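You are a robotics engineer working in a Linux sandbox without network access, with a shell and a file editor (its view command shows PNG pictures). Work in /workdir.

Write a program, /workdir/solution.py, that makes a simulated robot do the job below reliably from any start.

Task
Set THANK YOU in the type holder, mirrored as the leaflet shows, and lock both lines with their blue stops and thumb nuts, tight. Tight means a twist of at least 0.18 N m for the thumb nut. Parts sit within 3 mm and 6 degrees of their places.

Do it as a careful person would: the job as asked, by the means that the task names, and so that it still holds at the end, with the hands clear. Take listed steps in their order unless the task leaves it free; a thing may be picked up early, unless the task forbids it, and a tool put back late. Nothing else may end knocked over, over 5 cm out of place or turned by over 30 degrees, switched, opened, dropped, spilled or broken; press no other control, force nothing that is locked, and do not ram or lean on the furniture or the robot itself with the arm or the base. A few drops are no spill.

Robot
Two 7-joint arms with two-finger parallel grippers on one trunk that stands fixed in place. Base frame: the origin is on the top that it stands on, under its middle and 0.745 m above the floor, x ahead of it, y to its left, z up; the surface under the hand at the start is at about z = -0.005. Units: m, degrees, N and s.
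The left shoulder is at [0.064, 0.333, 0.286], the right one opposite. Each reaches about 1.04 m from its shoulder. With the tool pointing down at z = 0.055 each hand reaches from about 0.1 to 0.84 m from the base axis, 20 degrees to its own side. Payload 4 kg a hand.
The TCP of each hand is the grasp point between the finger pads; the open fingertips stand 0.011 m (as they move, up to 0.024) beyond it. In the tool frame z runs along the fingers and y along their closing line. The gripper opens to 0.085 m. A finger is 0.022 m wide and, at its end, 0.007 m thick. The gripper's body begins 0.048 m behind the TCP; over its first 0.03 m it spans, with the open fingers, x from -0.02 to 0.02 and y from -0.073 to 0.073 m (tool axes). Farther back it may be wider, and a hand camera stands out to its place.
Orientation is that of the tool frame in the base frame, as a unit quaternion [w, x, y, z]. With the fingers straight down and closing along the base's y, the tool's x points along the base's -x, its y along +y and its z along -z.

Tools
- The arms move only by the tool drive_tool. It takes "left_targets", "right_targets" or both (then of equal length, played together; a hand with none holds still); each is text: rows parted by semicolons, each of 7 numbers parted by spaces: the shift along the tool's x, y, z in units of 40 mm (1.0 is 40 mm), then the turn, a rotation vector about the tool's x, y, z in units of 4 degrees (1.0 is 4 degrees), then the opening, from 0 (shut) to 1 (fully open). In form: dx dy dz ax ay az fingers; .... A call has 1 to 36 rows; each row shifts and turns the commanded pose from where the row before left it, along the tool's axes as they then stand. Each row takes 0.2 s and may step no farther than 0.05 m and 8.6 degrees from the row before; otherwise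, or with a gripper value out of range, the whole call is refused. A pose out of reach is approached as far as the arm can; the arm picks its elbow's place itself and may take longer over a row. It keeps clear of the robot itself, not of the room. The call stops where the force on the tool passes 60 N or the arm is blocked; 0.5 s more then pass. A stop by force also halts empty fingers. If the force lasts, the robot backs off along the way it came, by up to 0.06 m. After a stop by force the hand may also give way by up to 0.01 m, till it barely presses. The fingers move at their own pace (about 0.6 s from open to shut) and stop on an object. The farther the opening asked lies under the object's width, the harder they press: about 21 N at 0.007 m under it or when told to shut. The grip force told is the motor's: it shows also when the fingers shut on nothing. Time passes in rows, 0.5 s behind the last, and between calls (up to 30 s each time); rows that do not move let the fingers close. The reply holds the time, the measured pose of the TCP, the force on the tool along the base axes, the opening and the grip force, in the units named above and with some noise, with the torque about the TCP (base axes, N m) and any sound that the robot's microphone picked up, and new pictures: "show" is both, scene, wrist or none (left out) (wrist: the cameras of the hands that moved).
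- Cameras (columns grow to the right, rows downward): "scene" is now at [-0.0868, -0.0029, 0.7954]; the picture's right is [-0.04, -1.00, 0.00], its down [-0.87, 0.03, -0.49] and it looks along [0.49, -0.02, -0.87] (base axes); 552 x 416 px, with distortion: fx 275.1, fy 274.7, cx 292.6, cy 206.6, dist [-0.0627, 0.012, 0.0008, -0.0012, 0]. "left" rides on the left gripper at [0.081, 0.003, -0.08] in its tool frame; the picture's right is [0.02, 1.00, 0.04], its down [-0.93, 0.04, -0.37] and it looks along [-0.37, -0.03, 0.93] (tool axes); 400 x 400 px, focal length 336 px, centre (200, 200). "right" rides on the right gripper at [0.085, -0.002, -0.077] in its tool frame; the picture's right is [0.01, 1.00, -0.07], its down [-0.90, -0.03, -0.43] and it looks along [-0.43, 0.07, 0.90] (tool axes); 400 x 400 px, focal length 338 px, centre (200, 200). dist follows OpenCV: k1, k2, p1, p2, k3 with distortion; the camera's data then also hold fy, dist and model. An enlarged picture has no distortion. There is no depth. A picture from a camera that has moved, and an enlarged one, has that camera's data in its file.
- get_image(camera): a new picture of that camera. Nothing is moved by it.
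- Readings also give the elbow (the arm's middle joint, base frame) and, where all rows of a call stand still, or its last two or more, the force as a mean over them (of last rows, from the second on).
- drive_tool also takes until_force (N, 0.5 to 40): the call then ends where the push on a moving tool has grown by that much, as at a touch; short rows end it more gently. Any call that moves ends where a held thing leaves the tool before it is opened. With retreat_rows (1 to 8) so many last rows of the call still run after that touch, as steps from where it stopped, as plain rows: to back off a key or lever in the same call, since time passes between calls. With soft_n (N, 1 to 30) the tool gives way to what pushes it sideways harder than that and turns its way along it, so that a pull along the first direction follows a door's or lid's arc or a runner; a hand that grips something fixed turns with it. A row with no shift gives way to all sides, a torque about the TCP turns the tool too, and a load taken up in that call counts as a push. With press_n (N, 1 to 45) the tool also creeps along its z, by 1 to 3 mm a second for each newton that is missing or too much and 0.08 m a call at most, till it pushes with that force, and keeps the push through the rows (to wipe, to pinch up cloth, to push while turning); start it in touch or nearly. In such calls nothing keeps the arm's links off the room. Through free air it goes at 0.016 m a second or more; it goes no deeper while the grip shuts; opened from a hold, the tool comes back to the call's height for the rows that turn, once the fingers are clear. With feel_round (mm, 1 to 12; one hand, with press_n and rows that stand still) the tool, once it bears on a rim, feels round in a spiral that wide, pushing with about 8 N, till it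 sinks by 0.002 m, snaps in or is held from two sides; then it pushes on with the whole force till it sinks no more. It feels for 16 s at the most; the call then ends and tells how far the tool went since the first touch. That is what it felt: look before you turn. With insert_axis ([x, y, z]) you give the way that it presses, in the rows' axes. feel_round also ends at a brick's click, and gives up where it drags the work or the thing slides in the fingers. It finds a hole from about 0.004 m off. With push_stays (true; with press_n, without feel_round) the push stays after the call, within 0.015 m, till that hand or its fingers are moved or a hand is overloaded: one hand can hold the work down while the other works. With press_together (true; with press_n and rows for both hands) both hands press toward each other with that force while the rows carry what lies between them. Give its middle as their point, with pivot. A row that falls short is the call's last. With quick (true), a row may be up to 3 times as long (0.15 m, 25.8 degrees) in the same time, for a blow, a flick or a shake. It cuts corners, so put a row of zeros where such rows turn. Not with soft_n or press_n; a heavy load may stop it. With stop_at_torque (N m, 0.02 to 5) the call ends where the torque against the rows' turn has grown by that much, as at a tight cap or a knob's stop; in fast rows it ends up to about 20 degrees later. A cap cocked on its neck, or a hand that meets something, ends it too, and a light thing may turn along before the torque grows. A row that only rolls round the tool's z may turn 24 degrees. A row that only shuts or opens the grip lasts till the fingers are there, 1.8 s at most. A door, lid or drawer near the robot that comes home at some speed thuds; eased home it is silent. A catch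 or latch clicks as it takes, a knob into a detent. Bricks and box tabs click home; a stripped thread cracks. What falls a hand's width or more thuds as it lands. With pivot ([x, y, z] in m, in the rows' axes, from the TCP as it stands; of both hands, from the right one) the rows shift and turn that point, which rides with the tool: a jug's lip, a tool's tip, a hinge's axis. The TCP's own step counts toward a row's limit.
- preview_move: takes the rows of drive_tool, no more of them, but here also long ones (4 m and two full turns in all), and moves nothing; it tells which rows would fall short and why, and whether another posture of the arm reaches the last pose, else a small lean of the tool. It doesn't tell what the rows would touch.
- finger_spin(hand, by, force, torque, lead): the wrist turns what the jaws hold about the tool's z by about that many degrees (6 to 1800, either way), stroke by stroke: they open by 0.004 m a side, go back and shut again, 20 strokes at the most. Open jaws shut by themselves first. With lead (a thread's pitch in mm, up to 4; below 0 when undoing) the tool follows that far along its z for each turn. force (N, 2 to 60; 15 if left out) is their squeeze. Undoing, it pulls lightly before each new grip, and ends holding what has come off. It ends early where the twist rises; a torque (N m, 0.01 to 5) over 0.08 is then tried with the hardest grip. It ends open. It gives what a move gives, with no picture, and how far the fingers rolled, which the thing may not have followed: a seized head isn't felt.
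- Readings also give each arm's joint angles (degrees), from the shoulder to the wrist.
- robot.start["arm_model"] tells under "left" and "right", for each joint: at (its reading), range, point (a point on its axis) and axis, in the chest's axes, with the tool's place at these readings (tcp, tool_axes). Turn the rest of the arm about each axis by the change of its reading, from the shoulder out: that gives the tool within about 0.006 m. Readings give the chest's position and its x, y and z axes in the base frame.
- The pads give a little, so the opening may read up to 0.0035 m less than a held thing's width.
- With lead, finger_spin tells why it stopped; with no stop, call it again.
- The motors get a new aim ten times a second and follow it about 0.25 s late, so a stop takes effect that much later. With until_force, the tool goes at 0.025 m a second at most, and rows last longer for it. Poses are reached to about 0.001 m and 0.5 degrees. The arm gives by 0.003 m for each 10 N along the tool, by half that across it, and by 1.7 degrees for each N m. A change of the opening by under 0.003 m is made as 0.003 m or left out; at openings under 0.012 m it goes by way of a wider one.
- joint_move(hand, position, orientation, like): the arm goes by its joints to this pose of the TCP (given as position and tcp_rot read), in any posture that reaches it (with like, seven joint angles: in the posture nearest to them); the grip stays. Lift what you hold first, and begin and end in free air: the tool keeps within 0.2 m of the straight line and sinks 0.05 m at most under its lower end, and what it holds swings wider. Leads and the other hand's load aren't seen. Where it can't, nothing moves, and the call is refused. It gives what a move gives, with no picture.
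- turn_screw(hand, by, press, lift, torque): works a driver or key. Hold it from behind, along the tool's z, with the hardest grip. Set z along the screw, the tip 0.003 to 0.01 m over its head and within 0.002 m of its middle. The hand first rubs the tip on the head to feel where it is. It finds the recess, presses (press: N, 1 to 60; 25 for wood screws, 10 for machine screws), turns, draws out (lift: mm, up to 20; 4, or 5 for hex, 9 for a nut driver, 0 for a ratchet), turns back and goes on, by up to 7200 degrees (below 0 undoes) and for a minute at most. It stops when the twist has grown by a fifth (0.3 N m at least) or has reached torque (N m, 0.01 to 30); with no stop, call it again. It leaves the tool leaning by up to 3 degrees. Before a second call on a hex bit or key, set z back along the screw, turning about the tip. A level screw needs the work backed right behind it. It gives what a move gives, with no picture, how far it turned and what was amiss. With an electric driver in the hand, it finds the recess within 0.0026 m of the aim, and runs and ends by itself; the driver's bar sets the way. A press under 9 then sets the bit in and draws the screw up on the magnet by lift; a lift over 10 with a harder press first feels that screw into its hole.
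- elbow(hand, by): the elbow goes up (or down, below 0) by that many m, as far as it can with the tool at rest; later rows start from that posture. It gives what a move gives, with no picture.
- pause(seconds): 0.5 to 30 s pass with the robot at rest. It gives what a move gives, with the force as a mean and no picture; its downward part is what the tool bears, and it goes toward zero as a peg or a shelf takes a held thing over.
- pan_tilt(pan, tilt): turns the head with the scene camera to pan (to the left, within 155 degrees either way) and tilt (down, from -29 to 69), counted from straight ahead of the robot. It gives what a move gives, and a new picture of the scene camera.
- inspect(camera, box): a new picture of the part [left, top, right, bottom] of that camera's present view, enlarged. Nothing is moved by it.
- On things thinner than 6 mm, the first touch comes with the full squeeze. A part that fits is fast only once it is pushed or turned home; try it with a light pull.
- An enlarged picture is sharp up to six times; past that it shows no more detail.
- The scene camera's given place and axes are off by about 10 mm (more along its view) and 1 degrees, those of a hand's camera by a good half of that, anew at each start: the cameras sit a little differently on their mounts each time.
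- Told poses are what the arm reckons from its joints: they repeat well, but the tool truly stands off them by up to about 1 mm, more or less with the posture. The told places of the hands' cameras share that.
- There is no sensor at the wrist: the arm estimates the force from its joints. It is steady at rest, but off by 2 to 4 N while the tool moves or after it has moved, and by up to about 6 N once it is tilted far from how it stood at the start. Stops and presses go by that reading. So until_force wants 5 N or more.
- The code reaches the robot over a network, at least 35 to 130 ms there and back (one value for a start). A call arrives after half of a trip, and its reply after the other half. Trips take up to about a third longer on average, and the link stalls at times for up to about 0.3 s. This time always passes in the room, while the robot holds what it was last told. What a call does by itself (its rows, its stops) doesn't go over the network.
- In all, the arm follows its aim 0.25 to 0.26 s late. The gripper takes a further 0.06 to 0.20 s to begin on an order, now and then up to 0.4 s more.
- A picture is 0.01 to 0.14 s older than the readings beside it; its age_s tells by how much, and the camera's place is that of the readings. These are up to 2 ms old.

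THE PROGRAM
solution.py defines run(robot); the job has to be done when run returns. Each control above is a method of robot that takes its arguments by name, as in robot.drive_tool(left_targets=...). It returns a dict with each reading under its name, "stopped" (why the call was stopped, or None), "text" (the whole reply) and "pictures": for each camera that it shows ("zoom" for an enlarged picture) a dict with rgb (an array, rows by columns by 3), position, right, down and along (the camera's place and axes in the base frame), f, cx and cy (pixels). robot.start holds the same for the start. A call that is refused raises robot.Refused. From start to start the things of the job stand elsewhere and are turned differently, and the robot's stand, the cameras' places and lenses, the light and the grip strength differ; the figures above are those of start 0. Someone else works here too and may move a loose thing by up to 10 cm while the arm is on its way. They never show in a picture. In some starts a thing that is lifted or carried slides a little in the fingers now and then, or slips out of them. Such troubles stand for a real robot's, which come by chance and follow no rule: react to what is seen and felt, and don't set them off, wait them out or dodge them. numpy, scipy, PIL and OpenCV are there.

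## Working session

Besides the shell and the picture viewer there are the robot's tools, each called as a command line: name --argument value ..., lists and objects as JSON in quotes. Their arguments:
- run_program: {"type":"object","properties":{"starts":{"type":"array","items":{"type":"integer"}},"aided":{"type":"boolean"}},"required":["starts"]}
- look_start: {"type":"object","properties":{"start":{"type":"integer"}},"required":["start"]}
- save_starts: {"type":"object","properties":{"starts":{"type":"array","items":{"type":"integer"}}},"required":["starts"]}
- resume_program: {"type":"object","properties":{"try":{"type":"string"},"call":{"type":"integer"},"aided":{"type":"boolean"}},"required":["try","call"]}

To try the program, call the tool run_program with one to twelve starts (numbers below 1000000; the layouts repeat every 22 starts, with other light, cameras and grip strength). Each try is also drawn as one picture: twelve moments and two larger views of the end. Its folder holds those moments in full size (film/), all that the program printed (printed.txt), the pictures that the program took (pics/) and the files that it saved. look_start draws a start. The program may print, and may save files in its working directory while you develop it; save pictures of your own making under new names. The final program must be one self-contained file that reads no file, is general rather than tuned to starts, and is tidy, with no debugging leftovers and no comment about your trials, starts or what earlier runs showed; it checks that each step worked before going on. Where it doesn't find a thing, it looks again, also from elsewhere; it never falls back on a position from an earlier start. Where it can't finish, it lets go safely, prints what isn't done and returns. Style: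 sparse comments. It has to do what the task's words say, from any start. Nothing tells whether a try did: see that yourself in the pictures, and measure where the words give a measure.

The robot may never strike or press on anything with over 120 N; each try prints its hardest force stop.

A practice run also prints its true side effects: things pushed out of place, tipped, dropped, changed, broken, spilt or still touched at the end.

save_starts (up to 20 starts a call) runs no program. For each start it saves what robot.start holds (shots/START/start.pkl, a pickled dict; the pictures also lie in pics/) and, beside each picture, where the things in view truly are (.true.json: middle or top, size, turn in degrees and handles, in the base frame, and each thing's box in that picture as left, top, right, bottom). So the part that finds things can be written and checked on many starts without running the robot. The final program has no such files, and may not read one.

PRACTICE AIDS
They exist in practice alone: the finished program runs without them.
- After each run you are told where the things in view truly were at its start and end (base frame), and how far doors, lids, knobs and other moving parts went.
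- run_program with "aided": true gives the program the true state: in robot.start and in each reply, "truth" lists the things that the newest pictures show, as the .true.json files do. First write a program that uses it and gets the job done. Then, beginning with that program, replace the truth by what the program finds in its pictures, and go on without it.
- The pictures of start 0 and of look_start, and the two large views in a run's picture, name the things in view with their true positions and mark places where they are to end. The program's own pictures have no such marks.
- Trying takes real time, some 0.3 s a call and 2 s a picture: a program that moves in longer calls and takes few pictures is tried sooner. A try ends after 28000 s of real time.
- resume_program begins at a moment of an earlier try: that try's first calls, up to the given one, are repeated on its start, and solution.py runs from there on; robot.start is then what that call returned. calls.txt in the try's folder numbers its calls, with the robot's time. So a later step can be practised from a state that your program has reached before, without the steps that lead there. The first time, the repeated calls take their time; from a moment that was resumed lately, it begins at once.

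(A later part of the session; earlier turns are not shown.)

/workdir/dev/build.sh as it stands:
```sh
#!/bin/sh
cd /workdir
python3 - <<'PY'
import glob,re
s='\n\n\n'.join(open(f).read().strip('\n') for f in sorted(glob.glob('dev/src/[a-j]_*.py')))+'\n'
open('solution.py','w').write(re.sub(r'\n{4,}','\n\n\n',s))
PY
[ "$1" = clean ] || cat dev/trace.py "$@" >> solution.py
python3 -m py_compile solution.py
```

run_program --starts '[110,111,112,113,114,115,116,117,118,119,120,121]'

```text
start 110: the program ran to its end; ended at 1637 s after 737 calls; force stops 0; side effects: none; picture: runs/035_start110/film.png
truly, at the start (base frame, m): letter t type middle [0.449, 0.152, 0.015], turned 76.0 degrees; letter h type middle [0.363, 0.185, 0.007], turned -166.0 degrees; letter a type middle [0.563, -0.002, 0.007], turned 93.0 degrees; letter n type middle [0.625, 0.111, 0.007], turned 153.0 degrees; letter k type middle [0.51, -0.049, 0.007], turned -154.0 degrees; letter y type middle [0.414, -0.128, 0.007], turned -105.0 degrees; letter o type middle [0.45, 0.231, 0.007], turned -159.0 degrees; letter u type middle [0.526, 0.27, 0.007], turned -104.0 degrees; short spacing block middle [0.131, -0.263, 0.004], turned -91.0 degrees; end stop middle [0.206, -0.115, 0.004], turned -133.0 degrees; long spacing block middle [0.3, -0.238, 0.004], turned -107.0 degrees; end stop middle [0.224, 0.013, 0.007], turned 120.0 degrees; thumb nut middle [0.289, 0.127, 0.001], turned -111.0 degrees; thumb nut middle [0.423, -0.073, 0.001], turned 105.0 degrees; leaflet middle [0.295, 0.29, 0.121], turned 39.0 degrees; type board middle [0.527, 0.158, -0.001], turned 31.0 degrees
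truly, at the end (base frame, m): letter t type middle [0.378, 0.109, 0.019], turned 39.0 degrees; letter h type middle [0.366, 0.099, 0.019], turned 39.0 degrees; letter a type middle [0.352, 0.088, 0.019], turned 39.0 degrees; letter n type middle [0.338, 0.077, 0.019], turned -141.0 degrees; letter k type middle [0.325, 0.066, 0.019], turned 39.0 degrees; letter y type middle [0.395, 0.061, 0.019], turned 39.0 degrees; letter o type middle [0.381, 0.049, 0.019], turned 39.0 degrees; letter u type middle [0.367, 0.038, 0.019], turned 39.0 degrees; end stop middle [0.299, 0.045, 0.016], turned 39.0 degrees; long spacing block middle [0.412, 0.075, 0.016], turned 39.0 degrees; end stop middle [0.342, 0.017, 0.016], turned 39.0 degrees; thumb nut middle [0.29, 0.038, 0.021], turned 64.0 degrees; thumb nut middle [0.333, 0.01, 0.021], turned -22.0 degrees; leaflet middle [0.295, 0.29, 0.121], turned 39.0 degrees; type board middle [0.527, 0.158, -0.001], turned 31.0 degrees
THANK YOU is set and both lines are locked.

start 111: the program ran to its end; ended at 1600 s after 778 calls; force stops 0; side effects: none; picture: runs/035_start111/film.png
truly, at the start (base frame, m): letter t type middle [0.157, -0.553, 0.005], turned 6.0 degrees; letter h type middle [0.524, -0.72, 0.005], turned -179.0 degrees; letter a type middle [0.343, -0.686, 0.014], turned -130.0 degrees; letter n type middle [0.377, -0.643, 0.014], turned 49.0 degrees; letter k type middle [0.252, -0.594, 0.014], turned 114.0 degrees; letter y type middle [0.366, -0.491, 0.005], turned 7.0 degrees; letter o type middle [0.39, -0.399, 0.005], turned 110.0 degrees; letter u type middle [0.441, -0.526, 0.005], turned 17.0 degrees; short spacing block middle [0.119, -0.196, 0.003], turned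 -101.0 degrees; end stop middle [0.331, -0.276, 0.003], turned 73.0 degrees; end stop middle [0.226, -0.516, 0.003], turned -106.0 degrees; thumb nut middle [0.232, -0.249, 0.0], turned 47.0 degrees; thumb nut middle [0.179, -0.439, 0.0], turned 1.0 degrees; leaflet middle [0.395, -0.14, 0.126], turned -49.0 degrees; type board middle [0.306, -0.639, -0.001], turned -17.0 degrees
truly, at the end (base frame, m): letter t type middle [0.321, -0.421, 0.017], turned -48.0 degrees; letter h type middle [0.311, -0.41, 0.017], turned 132.0 degrees; letter a type middle [0.3, -0.397, 0.017], turned -48.0 degrees; letter n type middle [0.289, -0.385, 0.017], turned -48.0 degrees; letter k type middle [0.278, -0.373, 0.017], turned -48.0 degrees; letter y type middle [0.276, -0.439, 0.017], turned -48.0 degrees; letter o type middle [0.265, -0.426, 0.017], turned 132.0 degrees; letter u type middle [0.254, -0.414, 0.017], turned -48.0 degrees; short spacing block middle [0.328, -0.43, 0.015], turned 132.0 degrees; end stop middle [0.258, -0.35, 0.015], turned -48.0 degrees; long spacing block middle [0.29, -0.454, 0.015], turned -48.0 degrees; end stop middle [0.233, -0.39, 0.015], turned -48.0 degrees; thumb nut middle [0.226, -0.383, 0.019], turned -8.0 degrees; thumb nut middle [0.25, -0.342, 0.019], turned 11.0 degrees; type board middle [0.306, -0.639, -0.001], turned -18.0 degrees
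THANK YOU is set and both lines are locked.

start 112: the program ran to its end; ended at 1781 s after 844 calls; force stops 0; side effects: none; picture: runs/035_start112/film.png
truly, at the start (base frame, m): letter t type middle [0.478, -0.625, 0.012], turned -6.0 degrees; letter h type middle [0.44, -0.433, 0.001], turned 158.0 degrees; letter a type middle [0.233, -0.521, 0.004], turned 144.0 degrees; letter n type middle [0.529, -0.434, 0.004], turned -30.0 degrees; letter k type middle [0.331, -0.477, 0.004], turned 170.0 degrees; letter y type middle [0.572, -0.415, 0.004], turned 47.0 degrees; letter o type middle [0.452, -0.356, 0.004], turned -142.0 degrees; letter u type middle [0.559, -0.702, 0.004], turned -109.0 degrees; short spacing block middle [0.348, -0.267, 0.002], turned 26.0 degrees; end stop middle [0.254, -0.42, 0.002], turned -159.0 degrees; long spacing block middle [0.469, -0.304, 0.002], turned 43.0 degrees; end stop middle [0.01, -0.162, 0.002], turned 171.0 degrees; thumb nut middle [0.281, -0.228, -0.001], turned 77.0 degrees; leaflet middle [0.563, -0.188, 0.123], turned -48.0 degrees; type board middle [0.496, -0.575, -0.003], turned -52.0 degrees
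truly, at the end (base frame, m): letter h type middle [0.388, -0.37, 0.016], turned 136.0 degrees; letter a type middle [0.375, -0.358, 0.016], turned -45.0 degrees; letter n type middle [0.362, -0.345, 0.016], turned -45.0 degrees; letter k type middle [0.35, -0.334, 0.016], turned -45.0 degrees; letter y type middle [0.352, -0.404, 0.016], turned -44.0 degrees; letter o type middle [0.339, -0.391, 0.016], turned 136.0 degrees; letter u type middle [0.326, -0.379, 0.016], turned -43.0 degrees; end stop middle [0.326, -0.31, 0.014], turned -44.0 degrees; long spacing block middle [0.368, -0.42, 0.014], turned -44.0 degrees; end stop middle [0.303, -0.355, 0.014], turned -44.0 degrees; thumb nut middle [0.295, -0.348, 0.019], turned -47.0 degrees; thumb nut middle [0.318, -0.302, 0.019], turned 54.0 degrees; type board middle [0.496, -0.575, -0.003], turned -52.0 degrees
THANK YOU is set and both lines are locked.

start 113: the program ran to its end; ended at 1542 s after 738 calls; force stops 0; side effects: none; picture: runs/035_start113/film.png
truly, at the start (base frame, m): letter t type middle [0.283, -0.558, 0.007], turned -127.0 degrees; letter h type middle [0.542, -0.598, 0.015], turned -28.0 degrees; letter a type middle [0.341, -0.506, 0.007], turned -82.0 degrees; letter n type middle [0.3, -0.481, 0.007], turned 180.0 degrees; letter k type middle [0.642, -0.434, 0.007], turned 97.0 degrees; letter y type middle [0.549, -0.39, 0.007], turned 66.0 degrees; letter o type middle [0.593, -0.493, 0.007], turned -46.0 degrees; letter u type middle [0.492, -0.49, 0.007], turned -114.0 degrees; short spacing block middle [0.236, -0.371, 0.005], turned -120.0 degrees; end stop middle [0.25, -0.513, 0.005], turned -79.0 degrees; long spacing block middle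 [0.276, -0.401, 0.005], turned -105.0 degrees; end stop middle [0.397, -0.269, 0.005], turned -29.0 degrees; thumb nut middle [0.402, -0.531, 0.002], turned -38.0 degrees; thumb nut middle [0.272, -0.228, 0.002], turned -14.0 degrees; leaflet middle [0.567, -0.191, 0.127], turned -36.0 degrees; type board middle [0.549, -0.637, 0.0], turned -27.0 degrees
truly, at the end (base frame, m): letter h type middle [0.448, -0.408, 0.018], turned -39.0 degrees; letter a type middle [0.435, -0.399, 0.018], turned -39.0 degrees; letter n type middle [0.422, -0.388, 0.018], turned 141.0 degrees; letter k type middle [0.41, -0.378, 0.018], turned -39.0 degrees; letter y type middle [0.419, -0.443, 0.018], turned -39.0 degrees; letter o type middle [0.406, -0.432, 0.018], turned -39.0 degrees; letter u type middle [0.393, -0.422, 0.018], turned -39.0 degrees; end stop middle [0.369, -0.403, 0.016], turned -39.0 degrees; long spacing block middle [0.435, -0.455, 0.016], turned -39.0 degrees; end stop middle [0.386, -0.359, 0.016], turned -39.0 degrees; thumb nut middle [0.378, -0.352, 0.021], turned -170.0 degrees; thumb nut middle [0.361, -0.396, 0.021], turned -129.0 degrees
THANK YOU is set and both lines are locked.

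start 114: the program ran to its end; ended at 1633 s after 784 calls; force stops 0; side effects: none; picture: runs/035_start114/film.png
truly, at the start (base frame, m): letter t type middle [0.625, -0.579, 0.005], turned 163.0 degrees; letter h type middle [0.378, -0.541, 0.002], turned -143.0 degrees; letter a type middle [0.33, -0.597, 0.005], turned -107.0 degrees; letter n type middle [0.373, -0.272, 0.005], turned -96.0 degrees; letter k type middle [0.401, -0.666, 0.005], turned -177.0 degrees; letter y type middle [0.551, -0.464, 0.005], turned -46.0 degrees; letter o type middle [0.584, -0.662, 0.005], turned -176.0 degrees; letter u type middle [0.441, -0.447, 0.014], turned 14.0 degrees; short spacing block middle [0.202, -0.41, 0.003], turned 174.0 degrees; end stop middle [0.279, -0.531, 0.003], turned 180.0 degrees; long spacing block middle [0.251, -0.431, 0.003], turned -94.0 degrees; end stop middle [0.179, -0.148, 0.003], turned 101.0 degrees; thumb nut middle [0.167, -0.358, 0.0], turned 124.0 degrees; thumb nut middle [0.219, -0.241, 0.0], turned 64.0 degrees; type board middle [0.461, -0.512, -0.002], turned -46.0 degrees; leaflet middle [0.507, -0.166, 0.135], turned -37.0 degrees
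truly, at the end (base frame, m): letter t type middle [0.38, -0.375, 0.017], turned -43.0 degrees; letter h type middle [0.369, -0.364, 0.017], turned -43.0 degrees; letter a type middle [0.356, -0.352, 0.017], turned -43.0 degrees; letter n type middle [0.343, -0.339, 0.017], turned -43.0 degrees; letter k type middle [0.33, -0.328, 0.017], turned -43.0 degrees; letter y type middle [0.335, -0.398, 0.017], turned -43.0 degrees; letter o type middle [0.321, -0.386, 0.017], turned 137.0 degrees; letter u type middle [0.308, -0.374, 0.017], turned -41.0 degrees; short spacing block middle [0.39, -0.383, 0.015], turned 137.0 degrees; end stop middle [0.306, -0.306, 0.015], turned -43.0 degrees; long spacing block middle [0.351, -0.413, 0.015], turned -43.0 degrees; end stop middle [0.284, -0.351, 0.015], turned -43.0 degrees; thumb nut middle [0.297, -0.298, 0.02], turned 3.0 degrees; thumb nut middle [0.276, -0.344, 0.02], turned 75.0 degrees
THANK YOU is set and both lines are locked.

start 115: the program ran to its end; ended at 1661 s after 803 calls; force stops 0; side effects: none; picture: runs/035_start115/film.png
truly, at the start (base frame, m): letter t type middle [0.417, -0.579, 0.017], turned 148.0 degrees; letter h type middle [0.315, -0.606, 0.009], turned -91.0 degrees; letter n type middle [0.311, -0.213, 0.009], turned 158.0 degrees; letter k type middle [0.248, -0.479, 0.009], turned 44.0 degrees; letter y type middle [0.499, -0.469, 0.009], turned -73.0 degrees; letter o type middle [0.416, -0.307, 0.009], turned 150.0 degrees; letter u type middle [0.236, -0.572, 0.009], turned -56.0 degrees; short spacing block middle [0.243, -0.158, 0.007], turned -104.0 degrees; end stop middle [0.213, -0.415, 0.007], turned -176.0 degrees; long spacing block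 middle [0.172, -0.19, 0.007], turned 9.0 degrees; thumb nut middle [0.402, -0.353, 0.004], turned -98.0 degrees; thumb nut middle [0.083, -0.208, 0.004], turned 41.0 degrees; leaflet middle [0.479, -0.171, 0.133], turned -50.0 degrees; type board middle [0.395, -0.535, 0.002], turned -66.0 degrees
truly, at the end (base frame, m): letter t type middle [0.331, -0.335, 0.021], turned -48.0 degrees; letter h type middle [0.321, -0.323, 0.021], turned -48.0 degrees; letter a type middle [0.309, -0.311, 0.021], turned -48.0 degrees; letter n type middle [0.297, -0.298, 0.021], turned 132.0 degrees; letter k type middle [0.286, -0.285, 0.021], turned -46.0 degrees; letter y type middle [0.284, -0.354, 0.021], turned -48.0 degrees; letter o type middle [0.273, -0.341, 0.021], turned 132.0 degrees; letter u type middle [0.261, -0.328, 0.021], turned -48.0 degrees; short spacing block middle [0.338, -0.344, 0.019], turned 132.0 degrees; end stop middle [0.265, -0.262, 0.019], turned -47.0 degrees; long spacing block middle [0.299, -0.37, 0.019], turned -48.0 degrees; end stop middle [0.239, -0.304, 0.019], turned -48.0 degrees; thumb nut middle [0.257, -0.253, 0.023], turned -80.0 degrees; thumb nut middle [0.232, -0.296, 0.023], turned -91.0 degrees; leaflet middle [0.479, -0.171, 0.133], turned -50.0 degrees
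THANK YOU is set and both lines are locked.

start 116: the program ran to its end; ended at 2722 s after 1453 calls; force stops 0; side effects: none; picture: runs/035_start116/film.png
truly, at the start (base frame, m): letter t type middle [0.264, 0.387, 0.005], turned -84.0 degrees; letter h type middle [0.073, 0.607, 0.005], turned -67.0 degrees; letter a type middle [0.024, 0.544, 0.005], turned -83.0 degrees; letter k type middle [0.314, 0.314, 0.005], turned 16.0 degrees; letter y type middle [0.308, 0.408, 0.005], turned 80.0 degrees; letter o type middle [0.292, 0.591, 0.005], turned -58.0 degrees; short spacing block middle [0.251, 0.181, 0.003], turned -116.0 degrees; end stop middle [0.221, -0.146, 0.003], turned 111.0 degrees; long spacing block middle [0.097, 0.101, 0.003], turned 47.0 degrees; end stop middle [0.067, 0.195, 0.003], turned 166.0 degrees; thumb nut middle [0.313, 0.019, -0.001], turned -28.0 degrees; thumb nut middle [0.212, 0.096, -0.001], turned 99.0 degrees; type board middle [0.167, 0.498, -0.003], turned 95.0 degrees
truly, at the end (base frame, m): letter t type middle [0.118, 0.309, 0.016], turned 95.0 degrees; letter h type middle [0.12, 0.294, 0.016], turned 95.0 degrees; letter a type middle [0.121, 0.271, 0.016], turned 95.0 degrees; letter n type middle [0.167, -0.022, 0.005], turned 21.0 degrees; letter k type middle [0.314, 0.314, 0.005], turned 16.0 degrees; letter y type middle [0.308, 0.408, 0.005], turned 80.0 degrees; letter u type middle [0.312, 0.233, 0.004], turned 95.0 degrees; short spacing block middle [0.117, 0.321, 0.014], turned -85.0 degrees; end stop middle [0.221, -0.146, 0.003], turned 111.0 degrees; long spacing block middle [0.164, 0.317, 0.014], turned -86.0 degrees; end stop middle [0.067, 0.195, 0.003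], turned 166.0 degrees; thumb nut middle [0.313, 0.019, -0.001], turned -28.0 degrees; thumb nut middle [0.212, 0.096, -0.001], turned 99.0 degrees; leaflet middle [-0.022, -0.776, 0.134], turned 95.0 degrees
Stopped because the N of line 1 could not be set. Not done: the N of line 1 is not set; the K of line 1 is not set; the Y of line 2 is not set; the O of line 2 is not set; the U of line 2 is not set; the stop of line 1 is not set; the stop of line 2 is not set; the nut of line 1 is not set; the nut of line 2 is not set.

start 117: the program ran to its end; ended at 1654 s after 828 calls; force stops 0; side effects: none; picture: runs/035_start117/film.png
truly, at the start (base frame, m): letter t type middle [0.422, -0.694, 0.003], turned -68.0 degrees; letter h type middle [0.552, -0.449, 0.003], turned -36.0 degrees; letter a type middle [0.457, -0.57, 0.011], turned 166.0 degrees; letter n type middle [0.558, -0.601, 0.011], turned 158.0 degrees; letter k type middle [0.64, -0.504, 0.003], turned 153.0 degrees; letter y type middle [0.514, -0.397, 0.003], turned 7.0 degrees; letter o type middle [0.205, -0.386, 0.003], turned 149.0 degrees; letter u type middle [0.301, -0.477, 0.003], turned 20.0 degrees; short spacing block middle [0.239, -0.401, 0.001], turned 7.0 degrees; end stop middle [0.351, -0.257, 0.001], turned -40.0 degrees; long spacing block middle [0.208, -0.186, 0.001], turned -79.0 degrees; end stop middle [0.067, -0.191, 0.001], turned 160.0 degrees; thumb nut middle [0.15, -0.328, -0.002], turned -164.0 degrees; leaflet middle [0.555, -0.186, 0.135], turned -53.0 degrees; type board middle [0.487, -0.554, -0.004], turned -59.0 degrees
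truly, at the end (base frame, m): letter t type middle [0.389, -0.367, 0.015], turned -39.0 degrees; letter h type middle [0.377, -0.357, 0.015], turned -39.0 degrees; letter a type middle [0.363, -0.347, 0.015], turned -39.0 degrees; letter n type middle [0.349, -0.335, 0.015], turned 141.0 degrees; letter k type middle [0.336, -0.325, 0.015], turned -39.0 degrees; letter y type middle [0.345, -0.394, 0.015], turned -38.0 degrees; letter o type middle [0.332, -0.382, 0.015], turned 142.0 degrees; letter u type middle [0.318, -0.372, 0.015], turned -39.0 degrees; short spacing block middle [0.399, -0.375, 0.013], turned -39.0 degrees; end stop middle [0.311, -0.305, 0.013], turned -39.0 degrees; long spacing block middle [0.363, -0.407, 0.013], turned 142.0 degrees; end stop middle [0.293, -0.351, 0.013], turned -39.0 degrees; thumb nut middle [0.284, -0.344, 0.017], turned 144.0 degrees; thumb nut middle [0.302, -0.297, 0.017], turned 134.0 degrees
THANK YOU is set and both lines are locked.

start 118: the program ran to its end; ended at 1338 s after 623 calls; force stops 0; side effects: none; picture: runs/035_start118/film.png
truly, at the start (base frame, m): letter t type middle [0.71, 0.248, 0.003], turned -17.0 degrees; letter h type middle [0.796, 0.244, 0.003], turned 103.0 degrees; letter a type middle [0.738, 0.285, 0.003], turned 43.0 degrees; letter n type middle [0.434, 0.06, 0.003], turned 108.0 degrees; letter k type middle [0.543, 0.424, 0.011], turned 41.0 degrees; letter y type middle [0.75, 0.499, 0.003], turned 62.0 degrees; letter o type middle [0.569, 0.166, 0.003], turned 174.0 degrees; letter u type middle [0.604, 0.395, 0.011], turned 15.0 degrees; short spacing block middle [0.34, 0.003, 0.0], turned -88.0 degrees; end stop middle [0.424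, -0.069, 0.0], turned 144.0 degrees; long spacing block middle [0.292, 0.155, 0.0], turned 120.0 degrees; end stop middle [0.507, 0.009, 0.0], turned -167.0 degrees; thumb nut middle [0.32, 0.231, -0.003], turned -122.0 degrees; thumb nut middle [0.509, 0.129, -0.003], turned 83.0 degrees; leaflet middle [0.328, 0.442, 0.115], turned 53.0 degrees; type board middle [0.63, 0.388, -0.005], turned 4.0 degrees
truly, at the end (base frame, m): letter t type middle [0.47, 0.277, 0.015], turned 42.0 degrees; letter h type middle [0.458, 0.267, 0.015], turned -139.0 degrees; letter a type middle [0.445, 0.254, 0.015], turned 41.0 degrees; letter n type middle [0.431, 0.243, 0.015], turned -139.0 degrees; letter k type middle [0.418, 0.231, 0.015], turned 41.0 degrees; letter y type middle [0.49, 0.228, 0.015], turned 42.0 degrees; letter o type middle [0.476, 0.216, 0.015], turned -138.0 degrees; letter u type middle [0.462, 0.204, 0.015], turned 41.0 degrees; short spacing block middle [0.48, 0.286, 0.013], turned 42.0 degrees; end stop middle [0.438, 0.183, 0.013], turned 42.0 degrees; long spacing block middle [0.506, 0.243, 0.013], turned -138.0 degrees; end stop middle [0.393, 0.209, 0.013], turned 41.0 degrees; thumb nut middle [0.429, 0.174, 0.017], turned -52.0 degrees; thumb nut middle [0.384, 0.201, 0.017], turned -170.0 degrees; leaflet middle [0.328, 0.442, 0.115], turned 53.0 degrees; type board middle [0.63, 0.388, -0.005], turned 4.0 degrees
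THANK YOU is set and both lines are locked.

start 119: the program ran to its end; ended at 1437 s after 690 calls; force stops 0; side effects: none; picture: runs/035_start119/film.png
truly, at the start (base frame, m): letter t type middle [0.454, -0.627, 0.01], turned 3.0 degrees; letter h type middle [0.518, -0.52, 0.018], turned -106.0 degrees; letter a type middle [0.382, -0.599, 0.01], turned 85.0 degrees; letter n type middle [0.706, -0.384, 0.01], turned 37.0 degrees; letter k type middle [0.606, -0.41, 0.01], turned -156.0 degrees; letter y type middle [0.437, -0.311, 0.01], turned -75.0 degrees; letter o type middle [0.623, -0.726, 0.01], turned -75.0 degrees; letter u type middle [0.561, -0.328, 0.01], turned 99.0 degrees; short spacing block middle [0.295, -0.556, 0.008], turned 85.0 degrees; end stop middle [0.207, -0.358, 0.008], turned 33.0 degrees; long spacing block middle [0.269, -0.305, 0.008], turned 6.0 degrees; end stop middle [0.358, -0.491, 0.008], turned -127.0 degrees; thumb nut middle [0.256, -0.379, 0.005], turned -41.0 degrees; thumb nut middle [0.207, -0.282, 0.005], turned -22.0 degrees; leaflet middle [0.537, -0.14, 0.121], turned -37.0 degrees; type board middle [0.567, -0.539, 0.002], turned -29.0 degrees
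truly, at the end (base frame, m): letter a type middle [0.442, -0.384, 0.023], turned -39.0 degrees; letter n type middle [0.428, -0.373, 0.023], turned -39.0 degrees; letter k type middle [0.415, -0.362, 0.023], turned -39.0 degrees; letter o type middle [0.41, -0.42, 0.023], turned -39.0 degrees; letter u type middle [0.396, -0.409, 0.023], turned -38.0 degrees; end stop middle [0.371, -0.388, 0.02], turned -40.0 degrees; long spacing block middle [0.441, -0.446, 0.02], turned -39.0 degrees; end stop middle [0.39, -0.341, 0.02], turned -39.0 degrees; thumb nut middle [0.381, -0.334, 0.025], turned -79.0 degrees; thumb nut middle [0.362, -0.381, 0.025], turned -97.0 degrees
THANK YOU is set and both lines are locked.

start 120: the program ran to its end; ended at 1874 s after 813 calls; force stops 0; side effects: none; picture: runs/035_start120/film.png
truly, at the start (base frame, m): letter t type middle [0.647, 0.532, 0.019], turned -53.0 degrees; letter h type middle [0.712, 0.476, 0.011], turned 100.0 degrees; letter a type middle [0.507, 0.202, 0.011], turned -174.0 degrees; letter n type middle [0.376, 0.21, 0.011], turned 176.0 degrees; letter k type middle [0.491, 0.307, 0.011], turned -26.0 degrees; letter y type middle [0.515, 0.711, 0.011], turned -24.0 degrees; letter o type middle [0.525, 0.346, 0.011], turned 157.0 degrees; letter u type middle [0.466, 0.263, 0.011], turned 49.0 degrees; short spacing block middle [0.285, 0.276, 0.009], turned 90.0 degrees; end stop middle [0.326, 0.185, 0.009], turned 114.0 degrees; long spacing block middle [0.376, 0.051, 0.009], turned 59.0 degrees; end stop middle [0.129, 0.155, 0.009], turned -143.0 degrees; thumb nut middle [0.422, 0.129, 0.005], turned 38.0 degrees; thumb nut middle [0.229, 0.09, 0.005],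 turned -147.0 degrees; type board middle [0.584, 0.527, 0.003], turned 39.0 degrees; leaflet middle [0.21, 0.566, 0.124], turned 62.0 degrees
truly, at the end (base frame, m): letter t type middle [0.428, 0.431, 0.023], turned 49.0 degrees; letter h type middle [0.418, 0.419, 0.023], turned -131.0 degrees; letter a type middle [0.406, 0.405, 0.023], turned 49.0 degrees; letter n type middle [0.393, 0.392, 0.023], turned -131.0 degrees; letter k type middle [0.382, 0.379, 0.023], turned 49.0 degrees; letter y type middle [0.453, 0.385, 0.023], turned 49.0 degrees; letter o type middle [0.441, 0.371, 0.023], turned -131.0 degrees; letter u type middle [0.429, 0.358, 0.023], turned 49.0 degrees; short spacing block middle [0.437, 0.44, 0.021], turned 49.0 degrees; end stop middle [0.36, 0.353, 0.021], turned 48.0 degrees; long spacing block middle [0.468, 0.402, 0.021], turned -131.0 degrees; end stop middle [0.407, 0.332, 0.021], turned 48.0 degrees; thumb nut middle [0.352, 0.345, 0.026], turned -106.0 degrees; thumb nut middle [0.4, 0.324, 0.026], turned 89.0 degrees; leaflet middle [0.21, 0.566, 0.124], turned 62.0 degrees; type board middle [0.584, 0.527, 0.003], turned 39.0 degrees
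THANK YOU is set and both lines are locked.

start 121: the program ran to its end; ended at 1782 s after 802 calls; force stops 0; side effects: none; picture: runs/035_start121/film.png
truly, at the start (base frame, m): letter t type middle [0.422, -0.593, 0.012], turned 81.0 degrees; letter h type middle [0.5, -0.541, 0.004], turned 106.0 degrees; letter a type middle [0.386, -0.79, 0.004], turned -1.0 degrees; letter n type middle [0.318, -0.304, 0.004], turned -174.0 degrees; letter k type middle [0.274, -0.706, 0.004], turned 75.0 degrees; letter y type middle [0.218, -0.542, 0.004], turned 5.0 degrees; letter o type middle [0.318, -0.36, 0.004], turned 73.0 degrees; letter u type middle [0.189, -0.611, 0.004], turned 49.0 degrees; short spacing block middle [0.026, -0.264, 0.002], turned 59.0 degrees; end stop middle [0.132, -0.278, 0.002], turned -125.0 degrees; long spacing block middle [0.146, -0.46, 0.002], turned 98.0 degrees; end stop middle [0.052, -0.423, 0.002], turned 165.0 degrees; thumb nut middle [0.27, -0.242, -0.001], turned 82.0 degrees; thumb nut middle [0.127, -0.537, -0.001], turned 53.0 degrees; leaflet middle [0.487, -0.284, 0.134], turned -56.0 degrees
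truly, at the end (base frame, m): letter t type middle [0.298, -0.428, 0.016], turned -51.0 degrees; letter h type middle [0.288, -0.416, 0.016], turned 129.0 degrees; letter a type middle [0.278, -0.402, 0.016], turned -51.0 degrees; letter n type middle [0.266, -0.389, 0.016], turned 129.0 degrees; letter k type middle [0.257, -0.376, 0.016], turned -51.0 degrees; letter y type middle [0.251, -0.444, 0.016], turned -51.0 degrees; letter o type middle [0.24, -0.43, 0.016], turned -51.0 degrees; letter u type middle [0.229, -0.417, 0.016], turned -51.0 degrees; short spacing block middle [0.305, -0.437, 0.014], turned -51.0 degrees; end stop middle [0.237, -0.352, 0.014], turned -51.0 degrees; long spacing block middle [0.264, -0.461, 0.014], turned 129.0 degrees; end stop middle [0.209, -0.392, 0.014], turned -51.0 degrees; thumb nut middle [0.202, -0.384, 0.018], turned -28.0 degrees; thumb nut middle [0.229, -0.343, 0.018], turned -18.0 degrees; type board middle [0.379, -0.58, -0.003], turned -59.0 degrees
THANK YOU is set and both lines are locked.
```

View /workdir/runs/035_start116/film.png

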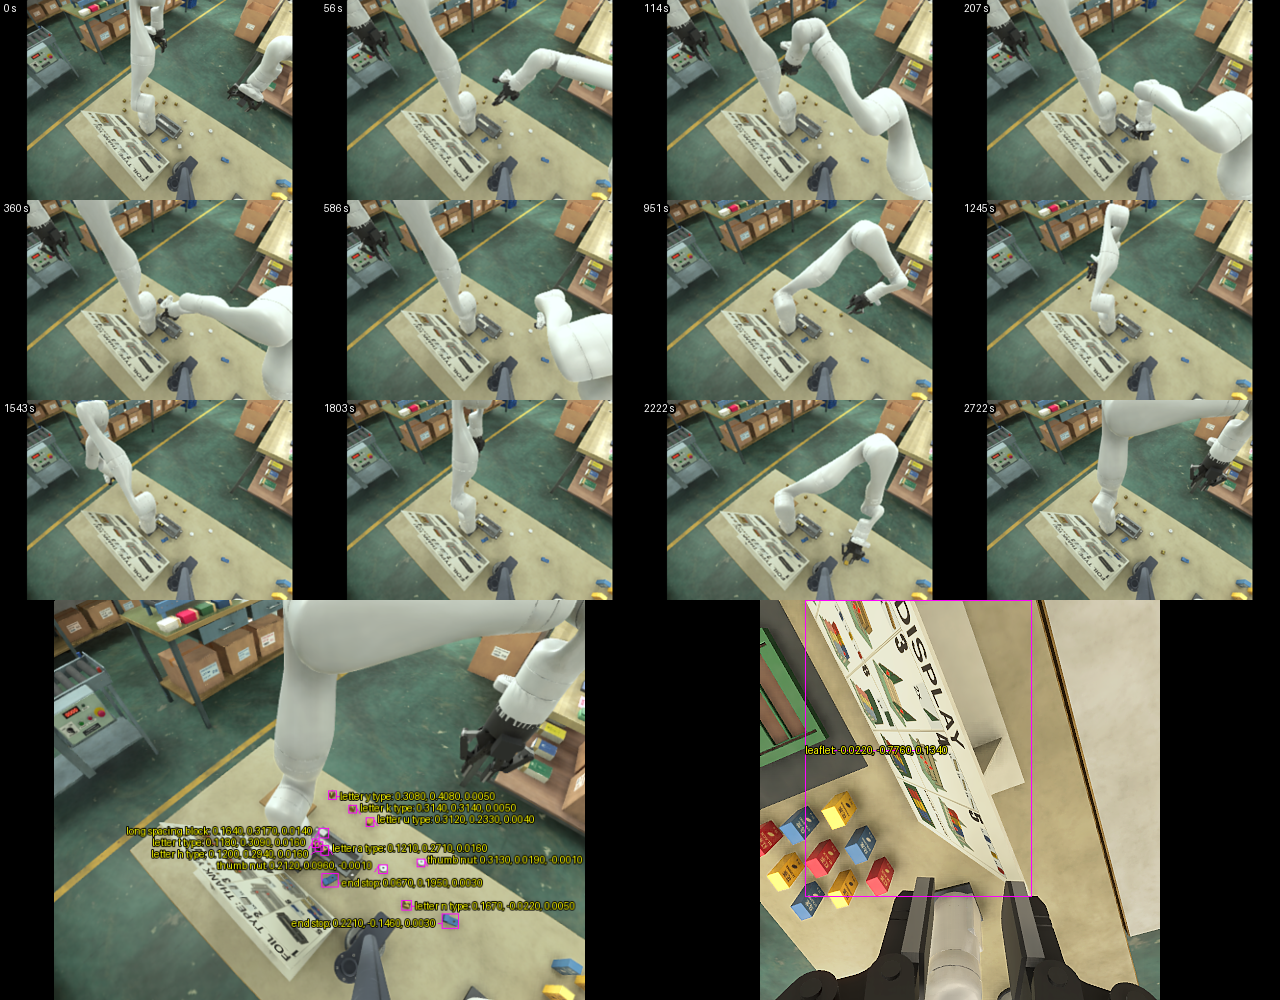

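```bash
cd /workdir && dev/build.sh && tail -n 3 solution.py; awk '{print $2,$3,$4,$5}' runs/035_start116/calls.txt | sed -n '1,3p'; awk '{for(i=1;i<=NF;i++) if($i ~ /^(drive_tool|inspect|get_image|joint_move|elbow)/) printf "%s", substr($i,1,1)}' runs/035_start116/calls.txt | cut -c300-900
```

```text
        LOG(_tb.format_exc())
        print(_tb.format_exc()[-600:])
    LOG("cpu", _time.process_time())
0.1 s get_image 
1.8 s drive_tool 
3.4 s drive_tool 
dddddddddddddddddddegiddedddedddeidegideididdddddidddddddiddededgdgdgdegdgdgdididddddeidddddididddddedidddddddideididddddediddddddddididididididdddddiddddiddddiddddiddddiddddiddddidddddddddgidididididdddddddegidideididdddddeidededddddididddddddddgididididdddgididididddddeidedddddididddddedeidddddididdddddiddddiddddiddddiddddiddddiddddiddddddidddddeididdddddediddddiddddiddddiddddiddddiddddidddddddeidddddididdddddediddddiddddiddddiddddiddddiddddiddddddedeidddddididdddddediddddiddddiddddiddddiddddiddddiddddddedeidddddididdddddediddddiddddiddddiddddiddddiddddidddddddddgiiiiiiidgidideidididididddddd
```

run_program --starts '[116,138,160]'

```text
start 116: the program ran to its end; ended at 1967 s after 911 calls; force stops 0; side effects: none; picture: runs/036_start116/film.png
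truly, at the start (base frame, m): letter t type middle [0.264, 0.387, 0.005], turned -84.0 degrees; letter h type middle [0.073, 0.607, 0.005], turned -67.0 degrees; letter a type middle [0.024, 0.544, 0.005], turned -83.0 degrees; letter k type middle [0.314, 0.314, 0.005], turned 16.0 degrees; letter y type middle [0.308, 0.408, 0.005], turned 80.0 degrees; letter o type middle [0.292, 0.591, 0.005], turned -58.0 degrees; short spacing block middle [0.251, 0.181, 0.003], turned -116.0 degrees; end stop middle [0.221, -0.146, 0.003], turned 111.0 degrees; long spacing block middle [0.097, 0.101, 0.003], turned 47.0 degrees; end stop middle [0.067, 0.195, 0.003], turned 166.0 degrees; thumb nut middle [0.313, 0.019, -0.001], turned -28.0 degrees; thumb nut middle [0.212, 0.096, -0.001], turned 99.0 degrees; type board middle [0.167, 0.498, -0.003], turned 95.0 degrees
truly, at the end (base frame, m): letter t type middle [0.118, 0.309, 0.016], turned 95.0 degrees; letter h type middle [0.119, 0.294, 0.016], turned 95.0 degrees; letter a type middle [0.121, 0.277, 0.016], turned 95.0 degrees; letter n type middle [0.122, 0.26, 0.016], turned -85.0 degrees; letter k type middle [0.124, 0.244, 0.016], turned 95.0 degrees; letter y type middle [0.166, 0.296, 0.016], turned 95.0 degrees; letter o type middle [0.168, 0.279, 0.016], turned 95.0 degrees; letter u type middle [0.169, 0.262, 0.016], turned 95.0 degrees; short spacing block middle [0.117, 0.321, 0.014], turned -85.0 degrees; end stop middle [0.171, 0.231, 0.014], turned 94.0 degrees; long spacing block middle [0.164, 0.317, 0.014], turned -85.0 degrees; end stop middle [0.126, 0.212, 0.014], turned 94.0 degrees; thumb nut middle [0.172, 0.219, 0.018], turned 34.0 degrees; thumb nut middle [0.127, 0.201, 0.018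], turned 124.0 degrees
THANK YOU is set and both lines are locked.

start 138: the program ran to its end; ended at 2198 s after 999 calls; force stops 0; side effects: none; picture: runs/036_start138/film.png
truly, at the start (base frame, m): letter t type middle [0.264, 0.387, 0.005], turned -84.0 degrees; letter h type middle [0.073, 0.607, 0.005], turned -67.0 degrees; letter a type middle [0.024, 0.544, 0.005], turned -83.0 degrees; letter k type middle [0.314, 0.314, 0.005], turned 16.0 degrees; letter y type middle [0.308, 0.408, 0.005], turned 80.0 degrees; letter o type middle [0.292, 0.591, 0.005], turned -58.0 degrees; short spacing block middle [0.251, 0.181, 0.003], turned -116.0 degrees; end stop middle [0.221, -0.146, 0.003], turned 111.0 degrees; long spacing block middle [0.097, 0.101, 0.003], turned 47.0 degrees; end stop middle [0.067, 0.195, 0.003], turned 166.0 degrees; thumb nut middle [0.313, 0.019, -0.001], turned -28.0 degrees; thumb nut middle [0.212, 0.096, -0.001], turned 99.0 degrees; type board middle [0.167, 0.498, -0.003], turned 95.0 degrees
truly, at the end (base frame, m): letter t type middle [0.119, 0.309, 0.016], turned 95.0 degrees; letter h type middle [0.12, 0.294, 0.016], turned 95.0 degrees; letter a type middle [0.121, 0.277, 0.016], turned 95.0 degrees; letter n type middle [0.122, 0.26, 0.016], turned -85.0 degrees; letter k type middle [0.123, 0.244, 0.016], turned 95.0 degrees; letter y type middle [0.166, 0.296, 0.016], turned 94.0 degrees; letter o type middle [0.167, 0.278, 0.016], turned 94.0 degrees; letter u type middle [0.168, 0.262, 0.016], turned 94.0 degrees; short spacing block middle [0.118, 0.321, 0.014], turned -85.0 degrees; end stop middle [0.171, 0.23, 0.014], turned 94.0 degrees; long spacing block middle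 [0.164, 0.317, 0.014], turned -86.0 degrees; end stop middle [0.126, 0.212, 0.014], turned 94.0 degrees; thumb nut middle [0.172, 0.219, 0.018], turned 46.0 degrees; thumb nut middle [0.127, 0.201, 0.018], turned 137.0 degrees
THANK YOU is set and both lines are locked.

start 160: the program ran to its end; ended at 2076 s after 933 calls; force stops 0; side effects: none; picture: runs/036_start160/film.png
truly, at the start (base frame, m): letter t type middle [0.264, 0.387, 0.005], turned -84.0 degrees; letter h type middle [0.073, 0.607, 0.005], turned -67.0 degrees; letter a type middle [0.024, 0.544, 0.005], turned -83.0 degrees; letter k type middle [0.314, 0.314, 0.005], turned 16.0 degrees; letter y type middle [0.308, 0.408, 0.005], turned 80.0 degrees; letter o type middle [0.292, 0.591, 0.005], turned -58.0 degrees; short spacing block middle [0.251, 0.181, 0.003], turned -116.0 degrees; end stop middle [0.221, -0.146, 0.003], turned 111.0 degrees; long spacing block middle [0.097, 0.101, 0.003], turned 47.0 degrees; end stop middle [0.067, 0.195, 0.003], turned 166.0 degrees; thumb nut middle [0.313, 0.019, -0.001], turned -28.0 degrees; thumb nut middle [0.212, 0.096, -0.001], turned 99.0 degrees; type board middle [0.167, 0.498, -0.003], turned 95.0 degrees
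truly, at the end (base frame, m): letter t type middle [0.119, 0.309, 0.016], turned 95.0 degrees; letter h type middle [0.12, 0.294, 0.016], turned 95.0 degrees; letter a type middle [0.121, 0.277, 0.016], turned 95.0 degrees; letter n type middle [0.122, 0.26, 0.016], turned -85.0 degrees; letter k type middle [0.124, 0.242, 0.016], turned 95.0 degrees; letter y type middle [0.166, 0.296, 0.016], turned 95.0 degrees; letter o type middle [0.167, 0.278, 0.016], turned 95.0 degrees; letter u type middle [0.169, 0.262, 0.016], turned 95.0 degrees; short spacing block middle [0.117, 0.321, 0.014], turned -85.0 degrees; end stop middle [0.171, 0.231, 0.014], turned 94.0 degrees; long spacing block middle [0.164, 0.317, 0.014], turned -85.0 degrees; end stop middle [0.126, 0.212, 0.014], turned 95.0 degrees; thumb nut middle [0.172, 0.219, 0.018], turned 39.0 degrees; thumb nut middle [0.127, 0.201, 0.018], turned 115.0 degrees
THANK YOU is set and both lines are locked.
```

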